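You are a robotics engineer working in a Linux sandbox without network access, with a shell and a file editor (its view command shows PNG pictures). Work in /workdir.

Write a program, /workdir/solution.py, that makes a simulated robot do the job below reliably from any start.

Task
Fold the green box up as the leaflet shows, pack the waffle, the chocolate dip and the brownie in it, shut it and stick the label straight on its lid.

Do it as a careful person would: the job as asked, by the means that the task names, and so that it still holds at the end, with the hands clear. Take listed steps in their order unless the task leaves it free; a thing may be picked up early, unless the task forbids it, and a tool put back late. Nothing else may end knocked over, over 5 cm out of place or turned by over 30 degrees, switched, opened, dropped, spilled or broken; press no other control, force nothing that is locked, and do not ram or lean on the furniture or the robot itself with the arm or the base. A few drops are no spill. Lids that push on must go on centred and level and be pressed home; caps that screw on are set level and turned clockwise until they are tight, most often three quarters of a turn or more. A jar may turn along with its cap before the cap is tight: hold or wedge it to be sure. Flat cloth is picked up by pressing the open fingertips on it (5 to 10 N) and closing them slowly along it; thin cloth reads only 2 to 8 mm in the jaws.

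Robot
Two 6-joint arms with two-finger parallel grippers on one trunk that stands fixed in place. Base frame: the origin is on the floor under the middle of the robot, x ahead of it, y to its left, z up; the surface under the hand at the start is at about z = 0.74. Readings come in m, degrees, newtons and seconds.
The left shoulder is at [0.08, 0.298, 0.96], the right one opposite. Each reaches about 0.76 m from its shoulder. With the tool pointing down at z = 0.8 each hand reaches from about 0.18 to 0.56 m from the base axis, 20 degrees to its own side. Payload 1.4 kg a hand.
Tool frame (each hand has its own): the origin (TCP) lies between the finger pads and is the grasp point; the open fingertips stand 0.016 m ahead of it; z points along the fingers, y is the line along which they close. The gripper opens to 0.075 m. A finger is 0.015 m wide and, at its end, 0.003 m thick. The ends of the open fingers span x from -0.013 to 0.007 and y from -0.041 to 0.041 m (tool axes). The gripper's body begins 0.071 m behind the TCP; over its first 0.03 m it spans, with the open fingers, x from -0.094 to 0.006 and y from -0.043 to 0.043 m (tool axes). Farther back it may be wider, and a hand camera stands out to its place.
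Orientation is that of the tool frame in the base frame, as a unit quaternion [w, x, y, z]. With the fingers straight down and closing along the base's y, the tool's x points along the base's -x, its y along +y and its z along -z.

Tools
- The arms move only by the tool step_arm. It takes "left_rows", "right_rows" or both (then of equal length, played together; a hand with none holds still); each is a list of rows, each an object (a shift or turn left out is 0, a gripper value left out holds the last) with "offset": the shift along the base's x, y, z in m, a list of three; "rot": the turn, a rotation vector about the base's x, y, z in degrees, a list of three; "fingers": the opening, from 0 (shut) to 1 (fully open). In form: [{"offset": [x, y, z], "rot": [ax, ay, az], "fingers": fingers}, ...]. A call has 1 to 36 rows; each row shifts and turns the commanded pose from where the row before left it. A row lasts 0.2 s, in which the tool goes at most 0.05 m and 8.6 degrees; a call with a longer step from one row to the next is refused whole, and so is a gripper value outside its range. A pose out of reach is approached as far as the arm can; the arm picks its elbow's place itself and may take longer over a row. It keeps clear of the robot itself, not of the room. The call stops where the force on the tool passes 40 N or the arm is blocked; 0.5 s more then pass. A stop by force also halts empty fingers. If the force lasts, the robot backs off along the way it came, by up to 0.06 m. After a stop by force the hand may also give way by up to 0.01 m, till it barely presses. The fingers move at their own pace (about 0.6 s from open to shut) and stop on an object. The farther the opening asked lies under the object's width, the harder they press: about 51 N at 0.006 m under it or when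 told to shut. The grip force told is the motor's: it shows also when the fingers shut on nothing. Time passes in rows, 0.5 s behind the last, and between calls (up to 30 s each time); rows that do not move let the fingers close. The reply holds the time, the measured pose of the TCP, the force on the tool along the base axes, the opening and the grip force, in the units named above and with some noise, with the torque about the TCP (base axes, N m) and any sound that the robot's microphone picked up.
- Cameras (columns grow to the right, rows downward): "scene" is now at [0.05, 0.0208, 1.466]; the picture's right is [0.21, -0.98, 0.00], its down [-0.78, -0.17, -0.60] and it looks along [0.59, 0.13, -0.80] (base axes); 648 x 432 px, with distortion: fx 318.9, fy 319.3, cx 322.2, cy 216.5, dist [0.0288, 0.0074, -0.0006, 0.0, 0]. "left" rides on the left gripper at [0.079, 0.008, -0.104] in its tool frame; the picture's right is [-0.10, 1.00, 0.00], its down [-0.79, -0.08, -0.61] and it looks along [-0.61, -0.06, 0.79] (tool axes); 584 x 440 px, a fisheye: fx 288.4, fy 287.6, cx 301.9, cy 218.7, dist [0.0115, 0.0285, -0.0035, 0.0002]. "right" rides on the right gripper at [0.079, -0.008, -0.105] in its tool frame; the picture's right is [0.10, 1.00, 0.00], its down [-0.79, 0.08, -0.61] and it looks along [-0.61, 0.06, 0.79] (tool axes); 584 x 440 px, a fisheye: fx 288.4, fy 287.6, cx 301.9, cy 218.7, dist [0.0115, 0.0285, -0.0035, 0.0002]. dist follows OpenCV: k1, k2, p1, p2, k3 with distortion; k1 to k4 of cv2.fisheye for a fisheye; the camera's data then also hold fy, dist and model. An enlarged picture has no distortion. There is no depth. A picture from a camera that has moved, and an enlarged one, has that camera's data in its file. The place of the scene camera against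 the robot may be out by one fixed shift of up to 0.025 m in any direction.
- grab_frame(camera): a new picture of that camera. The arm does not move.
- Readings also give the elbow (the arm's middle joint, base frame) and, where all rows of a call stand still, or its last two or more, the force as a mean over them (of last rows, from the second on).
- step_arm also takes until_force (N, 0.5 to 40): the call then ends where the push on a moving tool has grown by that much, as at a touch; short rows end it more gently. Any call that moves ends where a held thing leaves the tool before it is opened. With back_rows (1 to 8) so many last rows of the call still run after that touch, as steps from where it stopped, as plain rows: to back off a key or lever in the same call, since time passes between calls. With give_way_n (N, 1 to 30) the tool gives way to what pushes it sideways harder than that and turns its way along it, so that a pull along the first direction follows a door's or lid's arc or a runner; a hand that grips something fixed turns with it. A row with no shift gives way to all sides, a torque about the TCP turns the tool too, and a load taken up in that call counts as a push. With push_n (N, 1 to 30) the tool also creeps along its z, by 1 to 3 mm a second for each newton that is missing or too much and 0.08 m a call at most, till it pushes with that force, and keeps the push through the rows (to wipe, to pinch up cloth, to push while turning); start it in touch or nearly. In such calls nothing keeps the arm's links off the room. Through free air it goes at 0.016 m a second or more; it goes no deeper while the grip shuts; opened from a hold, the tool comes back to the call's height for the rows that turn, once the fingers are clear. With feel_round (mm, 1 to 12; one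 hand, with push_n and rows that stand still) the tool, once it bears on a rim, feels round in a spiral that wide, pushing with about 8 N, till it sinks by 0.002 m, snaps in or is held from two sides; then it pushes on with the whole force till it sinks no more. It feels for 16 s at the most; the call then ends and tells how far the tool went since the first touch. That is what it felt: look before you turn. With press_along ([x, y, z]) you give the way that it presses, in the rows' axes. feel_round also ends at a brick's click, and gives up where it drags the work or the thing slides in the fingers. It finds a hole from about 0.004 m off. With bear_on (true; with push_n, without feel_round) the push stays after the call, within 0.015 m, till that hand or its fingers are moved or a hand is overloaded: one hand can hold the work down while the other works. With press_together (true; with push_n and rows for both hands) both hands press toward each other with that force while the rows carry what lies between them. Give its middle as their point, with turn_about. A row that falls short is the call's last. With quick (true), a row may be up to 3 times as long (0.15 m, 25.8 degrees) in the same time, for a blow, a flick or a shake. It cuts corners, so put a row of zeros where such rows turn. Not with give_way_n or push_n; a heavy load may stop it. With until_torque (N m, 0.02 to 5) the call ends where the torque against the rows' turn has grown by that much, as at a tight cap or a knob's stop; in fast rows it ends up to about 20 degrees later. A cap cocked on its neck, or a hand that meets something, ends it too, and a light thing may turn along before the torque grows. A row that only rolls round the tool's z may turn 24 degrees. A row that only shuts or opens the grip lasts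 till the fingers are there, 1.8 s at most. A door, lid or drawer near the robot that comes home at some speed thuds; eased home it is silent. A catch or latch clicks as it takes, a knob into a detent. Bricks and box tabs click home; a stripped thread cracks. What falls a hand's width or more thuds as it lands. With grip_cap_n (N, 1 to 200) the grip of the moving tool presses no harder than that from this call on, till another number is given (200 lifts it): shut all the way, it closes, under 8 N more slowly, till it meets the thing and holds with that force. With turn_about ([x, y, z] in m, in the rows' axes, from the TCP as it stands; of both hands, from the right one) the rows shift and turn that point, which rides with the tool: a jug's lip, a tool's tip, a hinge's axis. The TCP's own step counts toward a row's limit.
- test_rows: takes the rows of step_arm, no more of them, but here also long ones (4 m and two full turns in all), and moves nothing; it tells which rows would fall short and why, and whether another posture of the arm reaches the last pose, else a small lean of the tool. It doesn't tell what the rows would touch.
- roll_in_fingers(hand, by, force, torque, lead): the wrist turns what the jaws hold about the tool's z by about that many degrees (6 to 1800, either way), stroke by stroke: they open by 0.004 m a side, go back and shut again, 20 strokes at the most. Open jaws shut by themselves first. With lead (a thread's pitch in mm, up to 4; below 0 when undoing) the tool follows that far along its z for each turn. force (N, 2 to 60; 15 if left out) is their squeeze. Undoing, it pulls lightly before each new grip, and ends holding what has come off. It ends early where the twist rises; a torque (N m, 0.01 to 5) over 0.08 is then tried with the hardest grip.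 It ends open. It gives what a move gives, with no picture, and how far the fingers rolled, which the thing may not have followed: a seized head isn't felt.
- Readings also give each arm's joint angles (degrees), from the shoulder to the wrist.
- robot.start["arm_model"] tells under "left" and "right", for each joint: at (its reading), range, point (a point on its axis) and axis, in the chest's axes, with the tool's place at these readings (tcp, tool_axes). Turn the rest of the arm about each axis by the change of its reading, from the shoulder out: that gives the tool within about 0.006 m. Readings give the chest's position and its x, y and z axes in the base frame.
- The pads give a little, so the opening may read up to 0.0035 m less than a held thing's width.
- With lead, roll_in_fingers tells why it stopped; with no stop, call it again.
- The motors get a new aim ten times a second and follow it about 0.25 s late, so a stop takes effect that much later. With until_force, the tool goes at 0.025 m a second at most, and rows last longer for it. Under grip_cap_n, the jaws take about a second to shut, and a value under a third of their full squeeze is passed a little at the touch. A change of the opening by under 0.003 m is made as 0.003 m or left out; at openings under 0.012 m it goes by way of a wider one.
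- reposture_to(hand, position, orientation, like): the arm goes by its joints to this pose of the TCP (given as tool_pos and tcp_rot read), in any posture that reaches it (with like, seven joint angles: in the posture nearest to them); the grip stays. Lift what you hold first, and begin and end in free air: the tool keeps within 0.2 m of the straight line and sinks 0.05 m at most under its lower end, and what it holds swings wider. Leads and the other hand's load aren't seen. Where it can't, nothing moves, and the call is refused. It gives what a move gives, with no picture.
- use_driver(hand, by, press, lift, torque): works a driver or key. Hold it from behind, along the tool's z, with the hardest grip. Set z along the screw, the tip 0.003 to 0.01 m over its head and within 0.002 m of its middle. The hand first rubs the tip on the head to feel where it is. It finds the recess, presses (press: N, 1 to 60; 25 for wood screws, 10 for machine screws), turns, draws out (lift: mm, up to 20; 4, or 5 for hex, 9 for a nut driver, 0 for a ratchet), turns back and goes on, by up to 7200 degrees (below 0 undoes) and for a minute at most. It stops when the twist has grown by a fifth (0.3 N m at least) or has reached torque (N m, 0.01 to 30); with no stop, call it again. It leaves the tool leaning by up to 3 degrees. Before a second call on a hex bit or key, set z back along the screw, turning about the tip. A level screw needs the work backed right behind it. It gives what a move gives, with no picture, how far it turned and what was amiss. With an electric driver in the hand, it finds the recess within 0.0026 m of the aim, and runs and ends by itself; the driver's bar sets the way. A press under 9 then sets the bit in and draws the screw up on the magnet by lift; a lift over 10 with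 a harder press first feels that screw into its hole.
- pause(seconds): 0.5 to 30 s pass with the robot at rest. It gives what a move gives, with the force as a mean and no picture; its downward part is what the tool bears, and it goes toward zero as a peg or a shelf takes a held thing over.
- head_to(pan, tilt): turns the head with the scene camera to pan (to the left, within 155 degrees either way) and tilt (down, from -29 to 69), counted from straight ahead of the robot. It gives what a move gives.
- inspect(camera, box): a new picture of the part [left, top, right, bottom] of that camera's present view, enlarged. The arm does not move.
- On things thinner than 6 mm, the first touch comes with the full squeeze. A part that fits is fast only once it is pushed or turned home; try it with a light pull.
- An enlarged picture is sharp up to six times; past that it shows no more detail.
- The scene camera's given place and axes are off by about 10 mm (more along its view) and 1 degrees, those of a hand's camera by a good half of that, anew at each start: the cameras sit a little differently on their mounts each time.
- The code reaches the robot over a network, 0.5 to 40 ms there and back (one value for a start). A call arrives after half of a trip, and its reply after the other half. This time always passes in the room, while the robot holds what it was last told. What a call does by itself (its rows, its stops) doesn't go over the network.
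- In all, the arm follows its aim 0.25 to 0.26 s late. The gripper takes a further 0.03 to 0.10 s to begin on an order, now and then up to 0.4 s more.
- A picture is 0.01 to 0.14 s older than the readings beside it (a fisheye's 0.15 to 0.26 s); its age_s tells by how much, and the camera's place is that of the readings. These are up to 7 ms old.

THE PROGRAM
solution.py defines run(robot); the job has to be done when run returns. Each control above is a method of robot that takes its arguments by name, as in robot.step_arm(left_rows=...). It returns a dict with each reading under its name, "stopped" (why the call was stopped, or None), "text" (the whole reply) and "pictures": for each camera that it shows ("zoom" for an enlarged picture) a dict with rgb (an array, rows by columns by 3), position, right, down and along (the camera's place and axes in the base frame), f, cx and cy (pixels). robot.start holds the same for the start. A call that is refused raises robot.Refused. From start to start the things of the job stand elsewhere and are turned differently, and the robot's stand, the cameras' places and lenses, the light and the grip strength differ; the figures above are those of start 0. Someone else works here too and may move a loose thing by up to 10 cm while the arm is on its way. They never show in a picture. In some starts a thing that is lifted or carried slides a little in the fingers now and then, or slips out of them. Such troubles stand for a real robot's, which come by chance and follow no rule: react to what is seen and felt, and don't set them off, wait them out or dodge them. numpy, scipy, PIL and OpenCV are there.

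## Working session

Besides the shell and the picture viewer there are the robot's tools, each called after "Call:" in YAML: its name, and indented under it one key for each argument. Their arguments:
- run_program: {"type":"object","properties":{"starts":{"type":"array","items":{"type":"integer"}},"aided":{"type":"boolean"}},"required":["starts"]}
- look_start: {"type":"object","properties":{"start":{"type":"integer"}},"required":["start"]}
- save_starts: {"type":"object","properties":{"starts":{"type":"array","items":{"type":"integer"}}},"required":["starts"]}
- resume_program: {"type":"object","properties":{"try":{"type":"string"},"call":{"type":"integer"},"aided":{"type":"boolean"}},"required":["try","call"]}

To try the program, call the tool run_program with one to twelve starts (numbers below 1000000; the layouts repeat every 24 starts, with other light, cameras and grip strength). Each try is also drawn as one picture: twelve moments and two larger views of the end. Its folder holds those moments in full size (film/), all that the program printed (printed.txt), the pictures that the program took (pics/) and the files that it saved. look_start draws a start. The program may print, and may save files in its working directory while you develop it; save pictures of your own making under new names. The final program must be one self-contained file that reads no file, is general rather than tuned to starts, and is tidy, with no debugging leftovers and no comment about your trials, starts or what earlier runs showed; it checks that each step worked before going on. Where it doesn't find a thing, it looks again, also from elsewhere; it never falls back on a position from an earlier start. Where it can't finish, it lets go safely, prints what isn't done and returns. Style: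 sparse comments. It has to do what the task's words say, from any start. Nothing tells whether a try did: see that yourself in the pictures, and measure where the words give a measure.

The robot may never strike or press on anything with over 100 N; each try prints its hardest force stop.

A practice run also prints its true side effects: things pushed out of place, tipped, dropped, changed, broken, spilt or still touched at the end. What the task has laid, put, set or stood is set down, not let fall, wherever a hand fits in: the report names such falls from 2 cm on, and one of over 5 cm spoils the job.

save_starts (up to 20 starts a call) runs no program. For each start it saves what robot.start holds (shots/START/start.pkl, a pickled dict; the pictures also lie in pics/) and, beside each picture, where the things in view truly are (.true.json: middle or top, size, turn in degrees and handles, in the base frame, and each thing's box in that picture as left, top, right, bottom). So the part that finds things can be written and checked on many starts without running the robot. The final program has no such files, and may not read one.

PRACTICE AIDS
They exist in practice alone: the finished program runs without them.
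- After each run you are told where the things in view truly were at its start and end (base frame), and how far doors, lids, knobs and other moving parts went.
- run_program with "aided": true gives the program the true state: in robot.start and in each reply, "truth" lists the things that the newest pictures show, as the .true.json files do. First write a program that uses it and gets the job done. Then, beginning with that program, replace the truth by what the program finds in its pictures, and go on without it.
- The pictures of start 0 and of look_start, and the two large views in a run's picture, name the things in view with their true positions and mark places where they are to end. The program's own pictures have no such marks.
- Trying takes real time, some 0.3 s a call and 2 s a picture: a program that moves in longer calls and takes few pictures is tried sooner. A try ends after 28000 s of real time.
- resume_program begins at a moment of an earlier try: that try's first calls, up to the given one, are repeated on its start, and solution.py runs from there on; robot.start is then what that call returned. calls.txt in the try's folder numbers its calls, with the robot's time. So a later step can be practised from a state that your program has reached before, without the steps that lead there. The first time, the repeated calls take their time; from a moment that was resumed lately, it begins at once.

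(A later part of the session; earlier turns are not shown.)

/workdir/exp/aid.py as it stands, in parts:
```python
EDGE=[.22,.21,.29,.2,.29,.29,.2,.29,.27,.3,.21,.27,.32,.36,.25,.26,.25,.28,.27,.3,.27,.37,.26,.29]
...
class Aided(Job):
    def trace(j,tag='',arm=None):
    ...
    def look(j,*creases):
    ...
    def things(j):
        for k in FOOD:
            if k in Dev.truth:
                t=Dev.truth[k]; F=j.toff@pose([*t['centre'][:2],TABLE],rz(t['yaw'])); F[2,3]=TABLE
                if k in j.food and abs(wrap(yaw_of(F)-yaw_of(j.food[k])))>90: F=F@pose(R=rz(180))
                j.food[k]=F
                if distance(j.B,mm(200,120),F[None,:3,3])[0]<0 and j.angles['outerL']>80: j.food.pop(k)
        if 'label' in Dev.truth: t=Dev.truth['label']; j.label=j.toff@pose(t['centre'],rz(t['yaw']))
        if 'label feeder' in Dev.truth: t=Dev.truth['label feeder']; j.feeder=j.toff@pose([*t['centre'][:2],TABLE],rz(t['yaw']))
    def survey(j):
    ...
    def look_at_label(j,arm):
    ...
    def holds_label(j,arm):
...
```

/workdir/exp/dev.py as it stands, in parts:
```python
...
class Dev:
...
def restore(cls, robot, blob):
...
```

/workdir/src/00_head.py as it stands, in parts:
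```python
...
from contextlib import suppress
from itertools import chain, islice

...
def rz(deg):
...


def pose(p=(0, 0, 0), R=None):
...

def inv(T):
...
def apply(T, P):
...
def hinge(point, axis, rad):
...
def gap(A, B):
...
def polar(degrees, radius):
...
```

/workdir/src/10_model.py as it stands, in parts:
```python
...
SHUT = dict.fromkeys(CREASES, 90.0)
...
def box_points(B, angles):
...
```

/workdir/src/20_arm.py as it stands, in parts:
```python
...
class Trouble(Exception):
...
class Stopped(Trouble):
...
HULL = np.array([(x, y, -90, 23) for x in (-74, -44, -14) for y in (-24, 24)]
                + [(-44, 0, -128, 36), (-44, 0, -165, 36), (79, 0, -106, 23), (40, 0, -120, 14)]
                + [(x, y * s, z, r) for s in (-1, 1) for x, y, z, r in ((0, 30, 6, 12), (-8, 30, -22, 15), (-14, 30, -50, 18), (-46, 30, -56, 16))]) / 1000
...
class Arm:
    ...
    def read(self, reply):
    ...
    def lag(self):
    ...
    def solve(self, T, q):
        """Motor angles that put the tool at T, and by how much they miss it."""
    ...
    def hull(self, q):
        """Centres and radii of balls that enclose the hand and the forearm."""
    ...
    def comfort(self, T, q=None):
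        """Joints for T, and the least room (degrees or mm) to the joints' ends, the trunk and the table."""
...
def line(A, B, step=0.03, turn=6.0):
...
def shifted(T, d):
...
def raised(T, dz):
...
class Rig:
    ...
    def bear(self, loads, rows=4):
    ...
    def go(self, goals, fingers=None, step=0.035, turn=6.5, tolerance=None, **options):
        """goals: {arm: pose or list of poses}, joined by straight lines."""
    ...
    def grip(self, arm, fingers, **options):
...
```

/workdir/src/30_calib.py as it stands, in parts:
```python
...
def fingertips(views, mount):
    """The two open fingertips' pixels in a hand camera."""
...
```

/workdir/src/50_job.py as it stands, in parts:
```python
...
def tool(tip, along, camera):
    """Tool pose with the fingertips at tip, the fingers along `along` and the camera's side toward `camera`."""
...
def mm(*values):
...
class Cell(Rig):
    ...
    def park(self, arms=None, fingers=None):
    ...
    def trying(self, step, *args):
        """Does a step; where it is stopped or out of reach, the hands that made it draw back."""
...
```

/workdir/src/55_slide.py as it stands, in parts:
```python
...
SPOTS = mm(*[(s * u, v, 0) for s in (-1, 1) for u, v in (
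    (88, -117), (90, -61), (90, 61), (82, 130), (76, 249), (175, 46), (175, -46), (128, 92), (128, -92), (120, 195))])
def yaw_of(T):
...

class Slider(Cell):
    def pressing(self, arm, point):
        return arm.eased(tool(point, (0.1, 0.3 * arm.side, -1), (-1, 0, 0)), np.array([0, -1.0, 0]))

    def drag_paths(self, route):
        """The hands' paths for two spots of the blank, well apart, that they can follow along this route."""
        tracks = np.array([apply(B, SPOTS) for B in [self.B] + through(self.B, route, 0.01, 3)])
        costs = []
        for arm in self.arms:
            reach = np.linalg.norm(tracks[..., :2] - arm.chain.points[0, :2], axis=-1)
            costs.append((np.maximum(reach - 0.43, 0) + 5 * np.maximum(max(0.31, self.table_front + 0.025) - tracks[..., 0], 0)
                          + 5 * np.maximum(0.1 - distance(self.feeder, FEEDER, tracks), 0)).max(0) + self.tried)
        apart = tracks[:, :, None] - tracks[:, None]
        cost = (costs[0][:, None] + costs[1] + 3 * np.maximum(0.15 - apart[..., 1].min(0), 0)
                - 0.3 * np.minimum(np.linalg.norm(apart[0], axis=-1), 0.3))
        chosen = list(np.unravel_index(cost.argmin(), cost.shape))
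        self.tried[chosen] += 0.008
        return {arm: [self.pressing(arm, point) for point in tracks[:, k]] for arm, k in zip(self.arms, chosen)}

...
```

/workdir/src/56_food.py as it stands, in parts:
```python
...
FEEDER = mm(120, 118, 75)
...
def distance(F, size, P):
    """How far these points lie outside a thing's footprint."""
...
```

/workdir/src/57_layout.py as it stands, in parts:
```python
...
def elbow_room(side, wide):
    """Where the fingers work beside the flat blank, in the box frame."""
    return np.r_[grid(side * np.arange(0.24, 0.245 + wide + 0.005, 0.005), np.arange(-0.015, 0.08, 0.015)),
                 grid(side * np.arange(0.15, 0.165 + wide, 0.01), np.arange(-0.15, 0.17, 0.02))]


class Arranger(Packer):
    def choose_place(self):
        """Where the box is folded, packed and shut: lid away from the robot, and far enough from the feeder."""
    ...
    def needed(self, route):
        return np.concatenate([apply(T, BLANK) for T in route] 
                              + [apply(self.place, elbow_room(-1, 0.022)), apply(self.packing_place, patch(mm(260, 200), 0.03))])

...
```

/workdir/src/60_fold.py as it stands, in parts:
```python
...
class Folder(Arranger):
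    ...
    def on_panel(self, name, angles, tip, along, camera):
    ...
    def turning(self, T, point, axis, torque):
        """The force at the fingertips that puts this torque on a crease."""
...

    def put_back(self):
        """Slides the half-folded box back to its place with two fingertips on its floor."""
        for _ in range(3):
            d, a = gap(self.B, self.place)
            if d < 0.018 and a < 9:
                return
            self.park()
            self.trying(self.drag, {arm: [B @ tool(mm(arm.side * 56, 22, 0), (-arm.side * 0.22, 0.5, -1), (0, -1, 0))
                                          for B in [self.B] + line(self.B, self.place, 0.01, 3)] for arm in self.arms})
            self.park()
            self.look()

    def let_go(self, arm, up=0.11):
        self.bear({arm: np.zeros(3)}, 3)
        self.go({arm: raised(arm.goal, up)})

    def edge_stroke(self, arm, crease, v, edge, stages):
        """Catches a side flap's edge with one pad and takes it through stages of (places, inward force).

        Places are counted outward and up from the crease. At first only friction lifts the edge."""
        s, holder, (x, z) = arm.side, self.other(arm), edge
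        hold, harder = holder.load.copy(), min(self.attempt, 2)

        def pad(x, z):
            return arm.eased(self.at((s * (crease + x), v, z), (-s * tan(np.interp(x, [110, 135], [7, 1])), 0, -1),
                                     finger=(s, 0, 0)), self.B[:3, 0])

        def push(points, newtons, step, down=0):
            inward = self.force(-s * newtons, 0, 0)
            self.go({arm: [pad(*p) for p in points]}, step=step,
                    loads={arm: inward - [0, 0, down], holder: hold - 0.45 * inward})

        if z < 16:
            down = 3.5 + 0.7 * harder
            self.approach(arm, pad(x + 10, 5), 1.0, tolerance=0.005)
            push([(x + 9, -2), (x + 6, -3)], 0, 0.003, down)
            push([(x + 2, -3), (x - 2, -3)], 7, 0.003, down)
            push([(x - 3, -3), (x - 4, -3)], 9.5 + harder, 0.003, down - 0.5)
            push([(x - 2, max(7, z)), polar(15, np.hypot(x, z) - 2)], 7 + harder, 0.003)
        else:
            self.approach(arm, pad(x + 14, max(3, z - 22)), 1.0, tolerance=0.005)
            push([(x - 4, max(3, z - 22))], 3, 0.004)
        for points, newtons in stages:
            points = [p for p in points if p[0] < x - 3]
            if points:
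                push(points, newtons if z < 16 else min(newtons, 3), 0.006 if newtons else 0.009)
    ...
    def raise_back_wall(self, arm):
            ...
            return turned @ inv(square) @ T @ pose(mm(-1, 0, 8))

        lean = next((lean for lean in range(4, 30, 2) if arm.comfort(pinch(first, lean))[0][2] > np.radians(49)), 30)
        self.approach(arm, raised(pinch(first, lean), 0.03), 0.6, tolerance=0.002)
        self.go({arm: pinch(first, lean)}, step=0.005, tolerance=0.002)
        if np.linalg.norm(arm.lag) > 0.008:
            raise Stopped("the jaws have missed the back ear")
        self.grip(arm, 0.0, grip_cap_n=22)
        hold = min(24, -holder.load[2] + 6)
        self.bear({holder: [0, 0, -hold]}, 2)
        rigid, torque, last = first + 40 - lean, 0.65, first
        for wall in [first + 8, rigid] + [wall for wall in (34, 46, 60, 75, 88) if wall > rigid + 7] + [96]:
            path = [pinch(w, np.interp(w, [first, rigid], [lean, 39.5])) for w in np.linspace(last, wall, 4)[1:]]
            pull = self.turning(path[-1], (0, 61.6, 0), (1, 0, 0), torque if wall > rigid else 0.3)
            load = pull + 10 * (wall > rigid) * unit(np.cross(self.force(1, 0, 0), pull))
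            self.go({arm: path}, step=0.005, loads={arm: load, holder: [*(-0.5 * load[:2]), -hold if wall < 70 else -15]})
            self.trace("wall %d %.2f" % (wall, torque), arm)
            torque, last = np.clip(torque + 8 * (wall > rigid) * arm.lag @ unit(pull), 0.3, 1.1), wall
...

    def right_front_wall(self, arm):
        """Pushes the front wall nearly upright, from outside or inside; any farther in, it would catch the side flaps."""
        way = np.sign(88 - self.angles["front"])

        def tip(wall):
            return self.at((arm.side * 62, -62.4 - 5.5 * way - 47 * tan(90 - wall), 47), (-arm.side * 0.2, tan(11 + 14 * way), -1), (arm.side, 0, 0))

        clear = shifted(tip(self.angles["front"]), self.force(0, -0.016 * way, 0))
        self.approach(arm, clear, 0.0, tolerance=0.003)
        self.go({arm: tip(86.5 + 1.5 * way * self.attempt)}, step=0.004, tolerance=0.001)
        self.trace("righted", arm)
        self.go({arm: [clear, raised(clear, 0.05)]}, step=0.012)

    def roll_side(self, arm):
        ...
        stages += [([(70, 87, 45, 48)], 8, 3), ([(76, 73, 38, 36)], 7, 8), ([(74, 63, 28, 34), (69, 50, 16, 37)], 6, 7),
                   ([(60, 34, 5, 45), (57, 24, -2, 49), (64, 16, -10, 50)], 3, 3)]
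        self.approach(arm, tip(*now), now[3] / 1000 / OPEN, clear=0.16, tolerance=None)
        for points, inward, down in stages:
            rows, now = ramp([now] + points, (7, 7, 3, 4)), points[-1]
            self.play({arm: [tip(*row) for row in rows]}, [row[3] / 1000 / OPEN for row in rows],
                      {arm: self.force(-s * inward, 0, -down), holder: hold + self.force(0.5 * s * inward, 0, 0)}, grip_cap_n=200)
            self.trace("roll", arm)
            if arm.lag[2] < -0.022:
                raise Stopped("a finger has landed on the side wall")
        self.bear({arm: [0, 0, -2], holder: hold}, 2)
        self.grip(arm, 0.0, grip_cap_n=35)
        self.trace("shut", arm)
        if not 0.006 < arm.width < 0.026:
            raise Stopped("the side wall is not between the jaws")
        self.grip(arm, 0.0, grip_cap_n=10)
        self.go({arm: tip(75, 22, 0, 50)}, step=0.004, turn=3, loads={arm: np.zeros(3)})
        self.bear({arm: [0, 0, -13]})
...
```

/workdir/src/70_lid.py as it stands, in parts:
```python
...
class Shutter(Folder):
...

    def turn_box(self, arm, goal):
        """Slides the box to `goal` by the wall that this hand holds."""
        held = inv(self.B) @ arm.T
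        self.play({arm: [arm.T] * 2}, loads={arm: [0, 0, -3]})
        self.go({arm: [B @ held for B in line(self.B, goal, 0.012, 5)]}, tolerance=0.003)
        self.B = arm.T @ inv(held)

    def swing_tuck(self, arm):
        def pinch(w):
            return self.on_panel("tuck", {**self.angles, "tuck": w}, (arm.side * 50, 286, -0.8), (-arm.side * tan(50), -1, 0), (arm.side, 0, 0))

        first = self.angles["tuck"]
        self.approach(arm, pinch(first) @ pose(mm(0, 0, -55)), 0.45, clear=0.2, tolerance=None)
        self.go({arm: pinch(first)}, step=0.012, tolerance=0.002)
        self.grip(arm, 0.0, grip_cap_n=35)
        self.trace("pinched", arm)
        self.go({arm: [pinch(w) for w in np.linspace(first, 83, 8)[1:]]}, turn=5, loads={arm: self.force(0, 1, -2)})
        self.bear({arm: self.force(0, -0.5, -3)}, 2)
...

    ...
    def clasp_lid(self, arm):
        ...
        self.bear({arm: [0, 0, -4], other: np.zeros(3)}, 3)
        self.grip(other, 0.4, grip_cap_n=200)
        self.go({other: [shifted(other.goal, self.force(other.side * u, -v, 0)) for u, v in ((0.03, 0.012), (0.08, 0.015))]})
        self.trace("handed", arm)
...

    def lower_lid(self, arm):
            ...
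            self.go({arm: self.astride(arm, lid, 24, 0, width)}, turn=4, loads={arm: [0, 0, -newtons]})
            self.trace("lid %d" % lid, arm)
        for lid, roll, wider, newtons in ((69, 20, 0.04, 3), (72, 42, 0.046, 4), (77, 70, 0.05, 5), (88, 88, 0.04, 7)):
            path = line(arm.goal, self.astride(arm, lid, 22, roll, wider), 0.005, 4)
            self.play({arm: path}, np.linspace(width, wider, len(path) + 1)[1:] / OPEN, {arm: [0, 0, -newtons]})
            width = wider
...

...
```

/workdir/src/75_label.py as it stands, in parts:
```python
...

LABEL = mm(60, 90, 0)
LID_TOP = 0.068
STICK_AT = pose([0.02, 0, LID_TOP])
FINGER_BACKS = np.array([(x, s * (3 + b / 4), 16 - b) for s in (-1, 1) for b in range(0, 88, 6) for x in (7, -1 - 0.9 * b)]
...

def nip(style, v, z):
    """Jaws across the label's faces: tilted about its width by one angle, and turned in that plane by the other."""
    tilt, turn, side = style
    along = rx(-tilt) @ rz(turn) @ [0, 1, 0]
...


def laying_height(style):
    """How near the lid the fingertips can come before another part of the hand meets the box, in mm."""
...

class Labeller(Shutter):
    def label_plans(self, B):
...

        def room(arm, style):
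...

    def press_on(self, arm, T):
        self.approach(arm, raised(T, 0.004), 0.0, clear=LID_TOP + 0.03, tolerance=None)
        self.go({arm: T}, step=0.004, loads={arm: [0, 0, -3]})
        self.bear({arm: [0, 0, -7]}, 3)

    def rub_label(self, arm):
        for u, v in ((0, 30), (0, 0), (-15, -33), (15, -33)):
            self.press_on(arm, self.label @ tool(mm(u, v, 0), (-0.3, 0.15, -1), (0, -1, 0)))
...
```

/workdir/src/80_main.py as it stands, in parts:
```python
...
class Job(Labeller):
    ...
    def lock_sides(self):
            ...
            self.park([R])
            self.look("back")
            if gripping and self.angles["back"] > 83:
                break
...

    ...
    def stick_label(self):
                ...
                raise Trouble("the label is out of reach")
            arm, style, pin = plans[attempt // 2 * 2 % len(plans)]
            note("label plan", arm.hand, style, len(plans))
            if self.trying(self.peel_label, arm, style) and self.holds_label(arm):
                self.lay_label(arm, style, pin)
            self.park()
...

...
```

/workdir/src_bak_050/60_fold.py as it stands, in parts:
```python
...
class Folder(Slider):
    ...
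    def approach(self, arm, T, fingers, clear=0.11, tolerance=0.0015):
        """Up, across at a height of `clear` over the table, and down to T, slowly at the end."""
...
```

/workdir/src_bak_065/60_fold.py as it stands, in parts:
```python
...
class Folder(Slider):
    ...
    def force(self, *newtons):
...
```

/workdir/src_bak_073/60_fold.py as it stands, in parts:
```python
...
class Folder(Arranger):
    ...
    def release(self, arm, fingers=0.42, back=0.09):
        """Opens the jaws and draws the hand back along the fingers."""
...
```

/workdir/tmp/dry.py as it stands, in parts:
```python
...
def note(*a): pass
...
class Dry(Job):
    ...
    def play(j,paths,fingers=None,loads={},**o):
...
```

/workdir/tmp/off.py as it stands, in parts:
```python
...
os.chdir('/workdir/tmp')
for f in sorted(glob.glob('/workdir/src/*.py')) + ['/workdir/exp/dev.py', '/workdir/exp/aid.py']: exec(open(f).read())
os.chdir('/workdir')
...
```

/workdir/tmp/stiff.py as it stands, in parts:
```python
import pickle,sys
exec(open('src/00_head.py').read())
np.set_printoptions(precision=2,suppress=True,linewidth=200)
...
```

```bash
cd /workdir && cat src/56_food.py; cat tmp/t23.py; sed -n 1,60p tmp/dry.py
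```

```text
# ---------------------------------------------------------------- food
# A thing's frame lies on the table under its middle, with x along its length.

FOOD = {"waffle": mm(120, 56, 18), "chocolate dip": mm(52, 52, 17), "brownie": mm(65, 45, 16)}
FEEDER = mm(120, 118, 75)
GENTLE = 4.0


def patch(size, step=0.012):
    return grid(*(np.linspace(-a / 2, a / 2, int(a / step) + 2) for a in size[:2]))


def distance(F, size, P):
    """How far these points lie outside a thing's footprint."""
    Q = np.abs(apply(inv(F), P)[..., :2]) - size[:2] / 2
    return beyond(Q[..., 0], Q[..., 1])


def grasp(turn, lean, along=0):
    """The hand in a thing's frame: jaws across its width at turn 0, leaning toward the camera's side."""
    low = 3 + 7 * abs(np.sin(np.radians(lean)))
    return pose(R=rz(turn)) @ tool(mm(along + (9 - low) * tan(lean), 0, low), (tan(lean), 0, -1), (-1, 0, 0))


def span(name, G):
    return FOOD[name][int(abs(G[1, 1]) > 0.7)]


class Packer(Slider):
    def can_take(self, name, F, G):
        """Whether the left hand can go to this grasp, clear of the box and with its open fingers clear of the other food."""
        fingers = apply(F @ G, grid((-0.02, 0, 0.008), (-0.043, -0.035, 0.035, 0.043)) + TIP)
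        if any(distance(P, FOOD[other], fingers).min() < 0.003 for other, P in self.food.items() if other != name):
            return False
        q, ease = self.left.comfort(F @ G)
        return ease > 2 and min(self.left.room(q, box).min() for box in (self.obstacles(), self.open_box)) > 0.004

    def packing(self, name, F):
        """A grasp for this food at F, and the hand's pose in the box frame that sets it down; None if there is none.

        The hand has to lean toward the box's front, so that its wrist stays off the upright lid."""
        if name == "waffle":
            tilted = pose(mm(-10, 27, 0)) @ hinge(mm(0, -28, 0), (1, 0, 0), np.radians(18))
            choices = [(grasp(turn, lean), tilted @ grasp(0, lean)) for lean in (12, 20, 4) for turn in (0, 180)]
        elif name == "brownie":
            choices = [(grasp(turn, lean), pose(mm(-36, -16, 0), rz(90)) @ grasp(0, lean)) for lean in (17, 21) for turn in (90, 270)]
        else:
            tilted = pose(mm(44, -19, 0)) @ hinge(mm(-22, 0, 0), (0, -1, 0), np.radians(7)) @ pose(R=rz(90))
            ahead = np.degrees(np.arctan2(F[1, 3] - 0.3, F[0, 3] - 0.06)) - yaw_of(F)
            choices = [(grasp(ahead + turn, lean), tilted @ grasp(0, lean)) for lean in (17, 21) for turn in (0, -30, 30, -60, 60, -90, 90)]
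        return next(((G, T) for G, T in choices if self.can_take(name, F, G)), None)

    def grasps(self, name):
        """Any grasps that serve to move this food on the table, the best first."""
        turns = range(0, 360, 20) if name == "chocolate dip" else (0, 180, 90, 270) if name == "brownie" else (0, 180)
        leans = (0, 14, -14, 28, -28, 38, -38, 46)
        for along in (0, -20, 20, -40, 40) if name == "waffle" else (0,):
            yield from (G for lean in leans for turn in turns for G in [grasp(turn, lean, along)] if self.can_take(name, self.food[name], G))

    def free_places(self, name, taken):
        """Places on the table for this food that are clear of the points `taken`, the nearest first."""
        now, size = self.food[name], FOOD[name]
        others = [apply(F, patch(FOOD[other] + 0.02)) for other, F in self.food.items() if other != name]
        taken = np.concatenate([taken] + others)
        places = [pose([x, y, TABLE], rz(yaw_of(now) + turn)) for turn in range(-90, 91, 30)
                  for x in np.arange(self.table_front + 0.04, 0.6, 0.02) for y in np.arange(0.15, self.table_left - 0.03, 0.02)]
        for F in sorted(places, key=lambda F: gap(F, now) @ np.array([1, 0.001]) + 0.5 * abs(F[0, 3] - 0.42)):
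            x, y, _ = apply(F, patch(size, 1)).T
            if x.min() > self.table_front + 0.015 and y.max() < self.table_left - 0.025 and distance(F, size, taken).min() > 0.012:
                yield F

    def take_up(self, name, G):
        """Looks again from just above, then grips gently; False if the food isn't in the jaws."""
        arm = self.left
        self.approach(arm, raised(self.food[name] @ G, 0.04), 1.0, tolerance=None)
        before = self.food[name]
        if not self.look_closely(name) or gap(before, self.food[name])[0] > 0.015 or not self.can_take(name, self.food[name], G):
            return False
        T = self.food[name] @ G
        self.go({arm: raised(T, 0.026)}, tolerance=0.002)
        self.go({arm: [raised(T, 0.004)]}, step=0.005, tolerance=0.0015)
        if arm.lag[2] < -0.005:
            return False
        self.go({arm: [raised(T, -0.005)] * 2}, step=0.003)
        T = raised(T, np.clip(0.003 - 0.005 - arm.lag[2], -0.002, 0.006))
        self.go({arm: T}, step=0.003, tolerance=0.0015)
        self.grip(arm, 0.0, grip_cap_n=GENTLE)
        self.trace("gripped " + name, arm)
        if -0.017 < arm.width - span(name, G) < 0.006:
            arm.cargo = apply(inv(G), patch(FOOD[name] - 0.016, 0.02) + mm(0, 0, 9))
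            self.go({arm: raised(arm.goal, 0.03)}, step=0.01)
            return True
        self.grip(arm, 1.0)
        return False

    def carry(self, path, clear):
        """Carries the food over to the first of these poses of the hand, and slowly through the others."""
        arm, width = self.left, self.left.width
        self.play({arm: self.transit(arm, lifted(arm.goal, clear), lifted(path[0], clear))})
        self.settle([arm], 0.002)
        for T in path:
            if arm.width < width - 0.008:
                raise Stopped("the food has slipped out")
            self.go({arm: T}, step=0.012 if T is path[0] else 0.005, tolerance=0.002)

    def set_down(self, name, G, path, clear, opening):
        """Lets the food go at the end of this path; if it can't get there, where it was taken from."""
        arm = self.left
        try:
            self.carry(path, clear)
        except Trouble:
            if arm.width > span(name, G) - 0.02:
                T = self.food[name] @ G
                self.carry([raised(T, 0.02), T], clear)
            raise
        finally:
            arm.cargo = arm.cargo[:0]
        self.trace("set down", arm)
        self.grip(arm, min(1.0, (arm.width + opening) / OPEN))

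    def move_aside(self, name, taken):
        """Moves food to a free place, if possible one from which it can be packed."""
        grasps = list(islice(self.grasps(name), 6))
        if not grasps:
            return self.pull_in(name, taken)
        places = ((F, G) for F in self.free_places(name, taken) for G in grasps if self.can_take(name, F, G))
        first = next(places, None)
        if first is None:
            raise Trouble("there is no free place for the %s" % name)
        F, G = next((found for found in chain([first], islice(places, 400)) if self.packing(name, found[0])), first)
        if self.take_up(name, G):
            self.set_down(name, G, [raised(F @ G, 0.02), F @ G], 0.04, OPEN)
            self.food[name] = F
        self.go({self.left: raised(self.left.goal, 0.05)}, step=0.012)

    def pull_in(self, name, taken):
        """Draws food that is too far off for a grasp toward the robot, with a fingertip lightly on its top."""
        arm, size = self.left, FOOD[name]
        shoulder = np.r_[arm.chain.points[0, :2], TABLE + size[2]]

        def touch():
            spots = apply(self.food[name], patch(np.maximum(size - [0.045, 0.036, 0], 0.002), 1) + [0, 0, size[2]])
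            spot = min(spots, key=lambda p: np.linalg.norm(p - shoulder))
            out = unit(spot - shoulder)
            poses = [tool(spot, out * tan(lean) - [0, 0, 1], -out) @ pose(mm(-6, 0, 0)) for lean in range(20, 55, 2)]
            return next((T for T in poses if arm.comfort(T)[1] > 2), poses[-1]), spot

        T, spot = touch()
        way = np.array([0.5, max(spot[1], self.place[1, 3] + 0.27), spot[2]]) - spot
        lane = np.concatenate([apply(shifted(self.food[name], k * way), patch(size + 0.03)) for k in np.linspace(0, 1.2, 9)])
        for other, F in self.food.items():
            if other != name and distance(F, FOOD[other], lane).min() < 0 and next(self.grasps(other), None) is not None:
                return self.move_aside(other, np.r_[taken, lane])
        self.approach(arm, raised(T, 0.03), 0.0, clear=0.06, tolerance=None)
        if self.look_closely(name):
            T, _ = touch()
            self.go({arm: raised(T, 0.008)}, step=0.008, tolerance=0.002)
            self.go({arm: T}, step=0.003, loads={arm: [0, 0, -2]})
            self.trace("touch", arm)
            self.go({arm: shifted(T, 0.1 * way)}, step=0.006, loads={arm: 1.5 * unit(way) - [0, 0, 2]})
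            self.go({arm: shifted(T, way)}, step=0.01)
            self.trace("pulled", arm)
        self.go({arm: raised(arm.T, 0.05)}, step=0.012, loads={arm: np.zeros(3)})

    def pack(self, name):
        """Lowers the food in front of its place, then pushes it back, which leaves room for the tuck flap."""
        arm = self.left
        G, T = self.packing(name, self.food[name])
        if not self.take_up(name, G):
            return
        T = self.B @ T
        if name == "waffle":
            self.set_down(name, G, [shifted(T, self.force(0, v, z) / 1000) for v, z in ((-20, 80), (-5, 22), (0, 0))], 0.095, 0.008)
            self.play({arm: [shifted(T, self.force(0, -0.002, 0.004))] * 2})
            self.grip(arm, (FOOD[name][1] - 0.006) / OPEN)
            self.trace("pushed", arm)
            self.grip(arm, (FOOD[name][1] + 0.004) / OPEN)
        else:
            path = [shifted(T, self.force(0, v, z) / 1000) for v, z in ((-3, 75), (-11, 26), (-10, 4), (0, 1))]
            self.set_down(name, G, path, 0.095, span(name, G) + 0.008 - arm.width)
        self.go({arm: [shifted(arm.goal, -0.02 * T[:3, 2]), raised(shifted(arm.goal, -0.04 * T[:3, 2]), 0.06)]}, step=0.012)
exec(open('/workdir/tmp/dry.py').read())
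import time
for run in ('079_start0','079_start2','079_start3','079_start6','079_start9','079_start13','079_start16','079_start19'):
    j=restore(Dry,None,open('runs/%s/ck_arrange.pkl'%run,'rb').read()); t=time.time(); j.choose_place()
    p=j.label_plans(j.last_place); print(run,np.round(j.last_place[:2,3]*1000),np.round(j.label[:2,3]*1000),round(yaw_of(j.label)),len(p),[(a.hand[0],s) for a,s,_ in p[:3]],round(time.time()-t,1))
    if p:
        j.B=j.last_place; j.angles=dict(SHUT); j.look_at_label=lambda a:True; j.warn=0
        j.rows,j.lim,j.body,j.between,j.check,j.hits=0,(99,),99,99,None,set(); j.park()
        j.do("peel_label",*p[0][:2]); j.do('lay_label',*p[0])
exec(open('/workdir/tmp/off.py').read())
def note(*a): pass
OWN=[n for n in PANELS for _ in FACES[n]]
class Dry(Job):
    hull=(99,)
    def trace(j,*a): pass
    def mark(j,*a): pass
    def look(j,*a): pass
    def trace_route(j,arm,n,spare,rooms):
        if n or spare<0: print('     route',arm.hand,'via',n,'spare %.0f'%(spare*1000),'least %.0f'%(rooms.min()*1000))
    def send(j,commands,**o):
        for arm,c in commands.items():
            arm.told=c[-1][0]; arm.q=arm.aim.copy()
            if c[-1][1] is not None: arm.fingers=c[-1][1]; arm.width=c[-1][1]*OPEN
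        j.rows+=len(c); return True
    def settle(j,*a,**k): pass
    def play(j,paths,fingers=None,loads={},**o):
        n=max(map(len,paths.values())); qs={a:a.aim for a in j.arms}; tree=cKDTree(box_points(j.B,j.angles))
        for k in range(n):
            for a,p in paths.items():
                T=p[min(k,len(p)-1)]; q,c=a.comfort(T,qs[a]); qs[a]=q
                lim=np.degrees(np.minimum(q-a.chain.low,a.chain.high-q)); _,miss=a.solve(T,q)
                if lim.min()<j.lim[0]: j.lim=(round(lim.min()),a.hand[0],int(lim.argmin()+1),round(miss*1000))
                j.body=min(j.body,round(body_gap(a,q)))
                if k%2==0:
                    c_,r_=a.hull(q); d_,i_=tree.query(c_); d_=(d_-r_)*1000; d_[10:18]=99; d_=d_[:24]
                    if d_.min()<getattr(j,'hwarn',-99): print('     hull',round(d_.min()),int(d_.argmin()),OWN[i_[d_.argmin()]],'row',j.rows,k,np.round(apply(inv(j.B)@T,TIP)*1000))
                    if d_.min()<j.hull[0]: j.hull=(round(d_.min()),a.hand[0],int(d_.argmin()),OWN[i_[d_.argmin()]])
                if j.check and k%2==0:
                    for w in clearance(T,a.width/2,j.B,j.angles,3,j.check).split(', '):
                        if w: j.hits.add(a.hand[0]+':'+w.split(' ')[0])
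            g=round(arms_gap(j.left,qs[j.left],j.right,qs[j.right])); j.between=min(j.between,g)
            if g<getattr(j,'warn',-99): print('     gap',g,'row',j.rows,k,n,[np.round(apply(inv(j.B)@p[min(k,len(p)-1)],TIP)*1000) for p in paths.values()],which(j,qs))
        return Rig.play(j,paths,fingers,loads,**o)
    def do(j,name,*args,check=None,**after):
        j.rows,j.lim,j.body,j.between,j.check,j.hits=0,(99,),99,99,check,set()
        j.hull=(99,)
        try: getattr(j,name)(*args); e=''
        except Trouble as t: e=str(t)
        print('  %-20s rows %3d lim %s body %d arms %d hull %s %s %s'%(name,j.rows,j.lim,j.body,j.between,j.hull,e,' '.join(sorted(j.hits)))); j.angles.update(after)
def fresh(x,y,ck='runs/069_start4/ck_arrange.pkl'):
    j=restore(Dry,None,open(ck,'rb').read()); j.B=pose([x,y,TABLE+CARD],rz(-90)); j.attempt=0; j.angles={n:0.0 for n in CREASES}
    j.rows,j.lim,j.body,j.between,j.check,j.hits=0,(99,),99,99,None,set(); j.park(); return j
ERECT=dict(front=90,back=90,**{k+s:v for s in 'LR' for k,v in dict(fear=90,bear=90,outer=90,top=80,inner=100).items()})
def fold(j):
    L,R=j.arms
    j.do('hold',R); j.do('crease_back_ear',L,bearL=92); j.do('park',[L]); j.do('lift_front_ear',L,fearL=12); j.do('park',[L])
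    j.do('lift_front_wall',L,front=24,fearL=29); j.do('park',[L]); j.do('flatten_front_ear',L,front=17,fearL=10); j.do('park',[L])
    j.do('overbend_front_wall',L,front=84,fearL=-37,fearR=-37); j.do('park',[L]); j.do('crease_front_ear',L,fearL=91,front=81); j.do('park',[L])
    j.do('lift_side',L,outerL=33,topL=17); j.do('park',[L]); j.do('let_go',R); j.do('park',[R]); j.do('hold',L)
    j.do('crease_back_ear',R,bearR=92); j.do('park',[R]); j.do('crease_front_ear',R,fearR=91,front=66); j.do('park',[R]); j.do('lift_side',R,outerR=33,topR=17); j.do('park',[R])
    j.do('right_front_wall',R,front=86); j.do('park',[R]); j.do('raise_back_wall',R,back=89); j.go({L: L.goal @ pose([0, 0, -0.12])}); j.do('park',[L],check=('x',)); j.do('roll_side',L)
    j.do('release',R,.017,.07); j.do('park',[R],check=('x',)); j.do('roll_side',R)
def lid(j):
    L,R=j.arms; j.angles.update(ERECT); X=('x',)
    j.do('hold_side',L); j.do('swing_wing',R,wingR=55); j.do('park',[R],check=X); j.do('squeeze_wing',R,wingR=88); j.do('park',[R],check=X); j.do('release',L); j.do('park',[L],check=X)
    j.do('hold_side',R); j.do('swing_wing',L,wingL=55); j.do('park',[L],check=X); j.do('squeeze_wing',L,wingL=88); j.do('park',[L],check=X)
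    j.do('swing_tuck',L,tuck=83); j.do('release',R); j.do('clasp_lid',R); j.do('park',[L],check=X); j.do('lower_lid',R,lid=90); j.do('park',[R],check=X); j.do('press_lid',R)

def which(j,qs):
```

```bash
cd /workdir && python3 - <<'E'
import re
def sub(f,a,b,n=1):
    s=open(f).read(); assert s.count(a)>=1,(f,a); open(f,'w').write(s.replace(a,b,n))
# --- label
s=open('src/75_label.py').read()
a=s.index('class Labeller'); b=s.index('    def press_on')
s=s[:a]+'''def fits_feeder(style):
    """Whether the open jaws come to the label with one finger over it and one under it, clear of the feeder."""
    for back in (0, 10, 20, 30):
        T = nip(style, -33, 2) @ pose(mm(0, 0, -back))
        for s in (-1, 1):
            P = apply(T, (FINGER + [0, 0.013, 0]) * [1, s, 1])
            if (((distance(np.eye(4), LABEL + 0.004, P) < 0) & (np.sign(s * T[2, 1]) * P[:, 2] < 0.003)).any()
                    or ((distance(inv(LABEL_ON_FEEDER), FEEDER + 0.008, P) < 0) & (P[:, 2] < 0.005)).any()):
                return False
    return True


class Labeller(Shutter):
    def label_plans(self, B):
        """An arm, its pinch at the feeder, the like pinch on a box at B, and the other hand's poses; the best first."""
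        box, pinnings = cKDTree(box_points(B, SHUT)), {arm: self.pinnings(self.other(arm), B) for arm in self.arms}

        def taking(arm, style):
            T = self.label @ nip(style, -33, 2)
            least = 12 if fits_feeder(style) else -1000
            for T in (T, T @ pose(mm(0, 0, -30)), self.label @ nip(style, -10, 75)):
                if least > -4:
                    q, ease = arm.comfort(T)
                    least = min(least, ease, 1000 * arm.room(q, box).min() - 14)
            return least - 0.3 * abs(style[0] - 33) if least > -4 else -1000

        def laying(arm, style):
            low, least, joints = laying_height(style), 12, []
            for place in ((-12, 70), (-26, low), (-62, low + 6)):
                q, ease = arm.comfort(B @ STICK_AT @ nip(style, *place))
                least, joints = min(least, ease), joints + [q]
                if least < -4:
                    return -1000, []
            spare, pins = self.pinning(arm, joints[1:], pinnings[arm])
            return least + min(spare, 5) - 0.6 * low - 0.7 * abs(style[0] - 38), pins

        plans = []
        for arm, turn, side in product(self.arms, range(-75, 76, 15), (1, -1)):
            ease, take = max((taking(arm, style), style) for tilt in (10, 20, 30, 40, 50) for style in [(tilt, turn, side)])
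            if ease > -500:
                rating, pins, lay = max(((*laying(arm, style), style) for tilt in (35, 42, 50, 60) for style in [(tilt, turn, side)]),
                                        key=lambda r: r[0])
                plans += [(rating + ease, arm, take, lay, pins)] * (rating > -500)
        return [plan[1:] for plan in sorted(plans, key=lambda plan: -plan[0])]

    def peel_label(self, arm, style):
        self.approach(arm, self.label @ nip(style, -33, 2) @ pose(mm(0, 0, -30)), 0.35, clear=0.12, tolerance=0.003)
        before = self.label
        if not self.look_at_label(arm) or gap(before, self.label)[0] > 0.015:
            raise Trouble("the label is not where it was seen")
        self.go({arm: self.label @ nip(style, -33, 2)}, step=0.006, tolerance=0.001)
        if np.linalg.norm(arm.lag) > 0.006:
            raise Stopped("the jaws don't get to the label")
        self.grip(arm, 0.0, grip_cap_n=20)
        self.go({arm: [self.label @ nip(style, v, z) for v, z in ((-31, 12), (-26, 25), (-18, 45), (-10, 75))]}, step=0.006)

    def pinnings(self, arm, B):
        """Poses in which this arm's fingertips can press on the label's far half, with its hull there and just above."""
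        poses = [B @ STICK_AT @ tool(mm(arm.side * 6, 29, 0), (-arm.side * out, ahead, -1), camera) for out in (0.3, 0.6, 0.9, 1.3)
                 for ahead in (-0.6, -0.3, 0, 0.3) for camera in ((0, -1, 0), (arm.side, -1, 0), (arm.side, 0, 0), (-arm.side, -1, 0))]
        return [(T, [arm.hull(q), arm.hull(arm.solve(raised(T, 0.04), q)[0])]) for T in poses for q, ease in [arm.comfort(T)] if ease > 4]

    def pinning(self, arm, joints, choices):
        """The pinnings that stay farthest from the arm that lays the label, and the best one's room to spare (mm)."""
        hulls = [arm.hull(q) for q in joints]

        def spare(others):
            return 1000 * min((np.linalg.norm(a[:, None] - b, axis=-1) - (ra + HULL_BERTH)[:, None] - rb - HULL_BERTH).min()
                              for a, ra in hulls for b, rb in others)

        rated = sorted(((spare(others), T) for T, others in choices), key=lambda c: 10 * c[1][2, 2] - min(c[0], 15))
        return rated[0][0] if rated else -1000, [T for _, T in rated[:6:3]]

    def lay_label(self, arm, style, pins):
        """Touches the far end down and unrolls the label; the other hand pins it while the fingers are drawn off its glue."""
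        low, F, other = laying_height(style), self.B @ STICK_AT, self.other(arm)
        free = 0.078 * np.array(polar(style[0] + 5, 1000))

        def tip(z):
            return F @ nip(style, np.interp(z, [10, free[1] - 10, free[1]], [-33, 38 - free[0], 45 - free[0]]), z)

        self.approach(arm, tip(free[1] + 12), None, clear=0.12, tolerance=0.001)
        self.trace("over", arm)
        self.go({arm: [tip(z) for z in np.linspace(free[1], low, 6)]}, step=0.004, tolerance=0.001)
        self.trace("laid", arm)
        for T in pins:
            if self.trying(self.press_on, other, T):
                break
        self.trace("pinned", other)
        self.play({arm: [raised(tip(low), 0.003)] * 3}, 0.13, grip_cap_n=200)
        self.go({arm: F @ nip(style, -62, low + 6)}, step=0.004)
        self.trace("off", arm)
        self.let_go(other, 0.025)
        self.go({other: shifted(other.goal, self.force(other.side * 0.08, 0, 0.02))})

'''+s[b:]
s=s.replace('''        self.bear({arm: [0, 0, -7]}, 3)
''','''        self.bear({arm: [0, 0, -7]}, 3)
        if np.linalg.norm(arm.lag) > 0.015:
            raise Stopped("the fingertips don't get to the label")
''')
s=s.replace('''LABEL = mm(60, 90, 0)
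''','')
s=s.replace('''

def nip(''','''FINGER = np.array([(x, y, 16 - b) for b in range(0, 88, 4) for x in np.linspace(7, -8 - b, 6) for y in (0, 3 + b / 4)]) / 1000
# The robot keeps its arms farther apart than their shapes ask for, except at the fingertips.
HULL_BERTH = np.r_[np.where(HULL[:, 2] > -0.03, -0.012, 0.014), [0.014] * 6]


def nip(''',1)
open('src/75_label.py','w').write(s)
sub('src/00_head.py','chain, islice','chain, islice, product')
sub('src/56_food.py','GENTLE = 4.0','LABEL = mm(60, 90, 0)\nLABEL_ON_FEEDER = pose(mm(0, -38, 75))\nGENTLE = 4.0')
sub('src/55_slide.py','''class Slider(Cell):
''','''class Slider(Cell):
    def to_feeder(self, P):
        return np.minimum(distance(self.feeder, FEEDER, P), distance(self.feeder @ LABEL_ON_FEEDER, LABEL, P))

''')
sub('src/55_slide.py','distance(self.feeder, FEEDER, tracks), 0)).max(0) + self.tried)','self.to_feeder(tracks), 0)).max(0) + self.tried + crowded)')
sub('src/55_slide.py','''        costs = []
''','''        P = box_points(np.eye(4), self.angles)
        crowded = (np.linalg.norm((P[P[:, 2] > 0.008, None] - SPOTS)[..., :2], axis=-1) < 0.06).any(0)
        costs = []
''')
s=open('src/57_layout.py').read()
s=re.sub(r'distance\(self\.feeder, FEEDER, ','self.to_feeder(',s)
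s=s.replace('np.arange(-0.015, 0.08, 0.015)','np.arange(-0.015, 0.095, 0.015)').replace('np.arange(-0.15, 0.17, 0.02)','np.arange(-0.15, 0.18, 0.02)')
s=s.replace('for T in route] \n','for T in route]\n')
open('src/57_layout.py','w').write(s)
# --- folding
s=open('src/60_fold.py').read()
a=s.index('    def put_back'); b=s.index('    def let_go')
s=s[:a]+'''    def put_back(self):
        """Slides the half-folded box back to its place: by its front wall, or with two fingertips while that is low."""
        for _ in range(3):
            d, a = gap(self.B, self.place)
            if d < 0.018 and a < 9:
                return
            self.park()
            if self.angles["front"] > 60:
                self.trying(self.tow, self.right)
            else:
                self.trying(self.drag, self.drag_paths([self.place]))
            self.park()
            self.look()

    def tow(self, arm):
        self.approach(arm, self.on_panel("front", self.angles, (arm.side * 35, -104, -0.8), (-arm.side * 0.2, 1, 0), (arm.side, 0, 0)), 0.5)
        self.grip(arm, 0.0, grip_cap_n=35)
        self.turn_box(arm, self.place)
        self.release(arm, 0.03)

    def turn_box(self, arm, goal):
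        """Slides the box to `goal` by the wall that this hand holds."""
        held = inv(self.B) @ arm.T
        self.play({arm: [arm.T] * 2}, loads={arm: [0, 0, -3]})
        self.go({arm: [B @ held for B in line(self.B, goal, 0.012, 5)]}, tolerance=0.003)
        self.B = arm.T @ inv(held)

'''+s[b:]
s=s.replace('''            self.approach(arm, pad(x + 10, 5), 1.0, tolerance=0.005)
''','''            self.approach(arm, pad(x + 10, 5), 1.0, tolerance=0.005)
            if arm.lag[2] < -0.008:
                raise Stopped("a finger has landed on something")
''')
s=s.replace('hold = min(24, -holder.load[2] + 6)','hold = min(21, -holder.load[2] + 5)').replace('self.bear({holder: [0, 0, -hold]}, 2)','self.bear({holder: [0, 0, -hold]}, 4)')
s=s.replace('''    def right_front_wall''','''    def trim_back_wall(self, arm):
        """Leaves the held back wall just short of upright: any farther in, the lid's wing would catch the side flap."""
        for _ in range(5):
            by = 88.5 - self.angles["back"] - max(0, self.angles["lid"] + 1)
            if not (2.5 < by < 25 or by < -2):
                return
            T = hinge(apply(self.B, mm(0, 61.6, 0)), self.B[:3, 0], np.radians(by)) @ arm.T
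            load = arm.load + self.turning(T, (0, 61.6, 0), (1, 0, 0), np.clip(0.03 * by, -0.12, 0.18))
            self.play({arm: line(arm.T, T, 0.003) + [T] * 2}, loads={arm: load})
            self.look("back")

    def right_front_wall''')
s=s.replace('''            if arm.lag[2] < -0.022:
                raise Stopped("a finger has landed on the side wall")''','''            if arm.lag[2] < -0.022 or np.linalg.norm(arm.lag) > 0.04:
                raise Stopped("the side doesn't roll in")''')
open('src/60_fold.py','w').write(s)
s=open('src/70_lid.py').read()
a=s.index('    def turn_box'); b=s.index('    def swing_tuck'); s=s[:a]+s[b:]
s=s.replace('''        self.grip(other, 0.4, grip_cap_n=200)
        self.go({other: [shifted(other.goal, self.force(other.side * u, -v, 0)) for u, v in ((0.03, 0.012), (0.08, 0.015))]})''','''        self.grip(other, 0.22, grip_cap_n=200)
        self.go({other: [shifted(other.goal, self.force(other.side * u, v, z) / 1000) for u, v, z in ((20, -18, 0), (35, -35, 5), (80, -35, 30))]})''')
s=s.replace('''            self.trace("lid %d" % lid, arm)
''','''            self.trace("lid %d" % lid, arm)
            if np.linalg.norm(arm.lag) > 0.025:
                raise Stopped("the lid is caught")
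''')
open('src/70_lid.py','w').write(s)
sub('src/80_main.py','''            self.look("back")
            if gripping and self.angles["back"] > 83:''','''            self.look("back")
            if gripping and self.trying(self.trim_back_wall, L) and self.angles["back"] > 83:''')
sub('src/80_main.py','''            arm, style, pin = plans[attempt // 2 * 2 % len(plans)]
            note("label plan", arm.hand, style, len(plans))
            if self.trying(self.peel_label, arm, style) and self.holds_label(arm):
                self.lay_label(arm, style, pin)''','''            arm, take, lay, pins = plans[attempt // 2 % len(plans)]
            note("label plan", arm.hand, take, lay, len(plans))
            if self.trying(self.peel_label, arm, take) and self.holds_label(arm):
                self.trying(self.lay_label, arm, lay, pins)''')
sub('src/80_main.py','''        for _ in range(3):
            self.trying(self.press_lid, R)''','''        for _ in range(3 * (self.angles["lid"] > 55)):
            self.trying(self.press_lid, R)''')
sub('exp/aid.py',"""        if 'label feeder' in Dev.truth:""","""        if not hasattr(j,'feeder') and 'label' in Dev.truth: j.feeder=j.label@inv(LABEL_ON_FEEDER)
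        if 'label feeder' in Dev.truth:""")
E
grep -n "roll " runs/080_start{28,30,37,47,25,38}/log.txt | awk '{print $1, $(NF-13),$(NF-12),$(NF-11),$(NF-10),$(NF-9),$(NF-8),$(NF-7),$(NF-6),$(NF-5)}' | grep -v "^$" | sed 's/runs.080_//; s/log.txt:[0-9]*://' | python3 -c "
import sys,re
" ; for s in 28 30 37 47 25 38; do echo -n "$s: "; grep -E "\] roll box|\] roll  " runs/080_start$s/log.txt | sed -E 's/.*err \[([^]]*)\].*/\1/' | awk '{printf "%.0f ", sqrt($1*$1+$2*$2+$3*$3)}'; echo; done; for s in 28 30 37 47; do echo -n "$s lid: "; grep -E "\] lid [0-9]" runs/080_start$s/log.txt | sed -E 's/.*err \[([^]]*)\].*/\1/' | awk '{printf "%.0f ", sqrt($1*$1+$2*$2+$3*$3)}'; echo; done; head -20 tmp/off.py | cut -c1-200; ls shots | wc -l
```

```text
28: 4 9 6 6 9 10 3 10 5 4 4 6 
30: 16 16 10 11 11 11 6 10 8 6 7 9 
37: 4 10 7 8 10 13 3 6 5 6 4 5 
47: 1 6 4 6 4 10 6 7 7 6 7 11 
25: 33 48 29 17 27 26 2 4 6 3 12 10 17 28 28 21 7 16 32 31 26 
38: 34 53 42 21 27 21 28 25 32 28 17 18 18 22 22 25 14 17 31 32 25 
28 lid: 15 18 18 15 
30 lid: 9 18 20 14 
37 lid: 11 22 23 17 
47 lid: 15 10 24 63 
# offline helpers: exec(open('tmp/off.py').read())
import glob, pickle, os, sys
os.chdir('/workdir/tmp')
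for f in sorted(glob.glob('/workdir/src/*.py')) + ['/workdir/exp/dev.py', '/workdir/exp/aid.py']: exec(open(f).read())
os.chdir('/workdir')
def load(p): return restore(Aided, None, open(p, 'rb').read())
def boxpts(x0, x1, y0, y1, z0, z1, d=8):
    g = np.stack(np.meshgrid(*[np.linspace(a, b, max(2, int((b - a) / d) + 1)) for a, b in ((x0, x1), (y0, y1), (z0, z1))]), -1).reshape(-1, 3)
    return g[np.any((g == g.min(0)) | (g == g.max(0)), 1)]
def hand_parts(h):
    parts = {}
    for s, n in ((-1, 'f-'), (1, 'f+')):
        P = []
        for z in np.arange(16, -72, -3.0):
            b = 16 - z; x0 = -1 - b * 0.9; t = 3 + 0.25 * b
            for x in np.linspace(x0, 7, int((7 - x0) / 4) + 2):
                P += [(x, s * h, z), (x, s * min(h + t, max(43, h + 3.5)), z)]
        parts[n] = np.array(P)
    parts['body'] = np.r_[boxpts(-94, 6, -43, 43, -101, -71), boxpts(-78, -8, -35, 35, -200, -101)]
    parts['cam'] = np.r_[boxpts(66, 94, -22, 22, -120, -92, 6), np.linspace([0, 0, -135], [75, 0, -112], 14)]
24
```

```bash
cd /workdir && sed -i 's/np.linalg.norm(arm.lag) > 0.04:/np.linalg.norm(arm.lag) > 0.025:/' src/60_fold.py && sed -i 's/np.linalg.norm(arm.lag) > 0.025:/np.linalg.norm(arm.lag) > 0.035:/' src/70_lid.py && ls shots/0 shots/0/pics && cat > tmp/t24.py <<'E'
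exec(open('/workdir/tmp/dry.py').read())
import time,json
print([(t,[u for u in range(-75,76,15) if fits_feeder((t,u,1))]) for t in (10,20,30,40,50)])
for n in map(int,sys.argv[1:]):
    tr={}
    for f in glob.glob('shots/%d/pics/*.true.json'%n):
        d=json.load(open(f)); d=d if isinstance(d,list) else d.get('things',d)
        tr.update({t['name']:t for t in d})
    j=restore(Dry,None,open('runs/079_start0/ck_arrange.pkl','rb').read()); t=time.time()
    if 'label' not in tr: print(n,'no label',list(tr)); continue
    j.label=pose(tr['label']['centre'],rz(tr['label']['yaw'])); j.feeder=j.label@inv(LABEL_ON_FEEDER); j.table_front=EDGE[n]
    j.choose_place(); t=time.time()
    p=j.label_plans(j.last_place)
    sp=''
    if p:
        arm,take,lay,pins=p[0]; low=laying_height(lay)
        sp=round(j.pinning(arm,[arm.comfort(j.last_place@STICK_AT@nip(lay,*x))[0] for x in ((-26,low),(-62,low+6))],j.pinnings(j.other(arm),j.last_place))[0]),round(low)
    print(n,np.round(j.place[:2,3]*1000),np.round(j.last_place[:2,3]*1000),np.round(j.label[:2,3]*1000),round(yaw_of(j.label)),len(p),[(a.hand[0],s[0],l) for a,s,l,_ in p[:2]],sp,round(time.time()-t,1),flush=True)
E
(python3 tmp/t24.py $(seq 0 11) > tmp/a.txt 2>&1 &  python3 tmp/t24.py $(seq 12 23) > tmp/b.txt 2>&1; wait); cat tmp/a.txt; tail -n +2 tmp/b.txt
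```

```text
shots/0:
pics
start.pkl

shots/0/pics:
000_left.json
000_left.png
000_left.true.json
000_right.json
000_right.png
000_right.true.json
000_scene.json
000_scene.png
000_scene.true.json
[(10, [-75, -60, -45, -30, -15, 0, 15, 30, 45]), (20, [-75, -60, -45, -30, -15, 0, 15, 30, 45]), (30, [-75, -60, -45, -30, -15, 0, 15, 30, 45]), (40, [-75, -60, -45, -30, -15, 0, 15, 30, 45]), (50, [0])]
Traceback (most recent call last):
  File "/workdir/tmp/t24.py", line 12, in <module>
    j.choose_place(); t=time.time()
    ~~~~~~~~~~~~~~^^
  File "<string>", line 24, in choose_place
  File "<string>", line 24, in <genexpr>
  File "<string>", line 69, in label_plans
TypeError: can't multiply sequence by non-int of type 'numpy.bool'
Traceback (most recent call last):
  File "/workdir/tmp/t24.py", line 12, in <module>
    j.choose_place(); t=time.time()
    ~~~~~~~~~~~~~~^^
  File "<string>", line 24, in choose_place
  File "<string>", line 24, in <genexpr>
  File "<string>", line 69, in label_plans
TypeError: can't multiply sequence by non-int of type 'numpy.bool'
```

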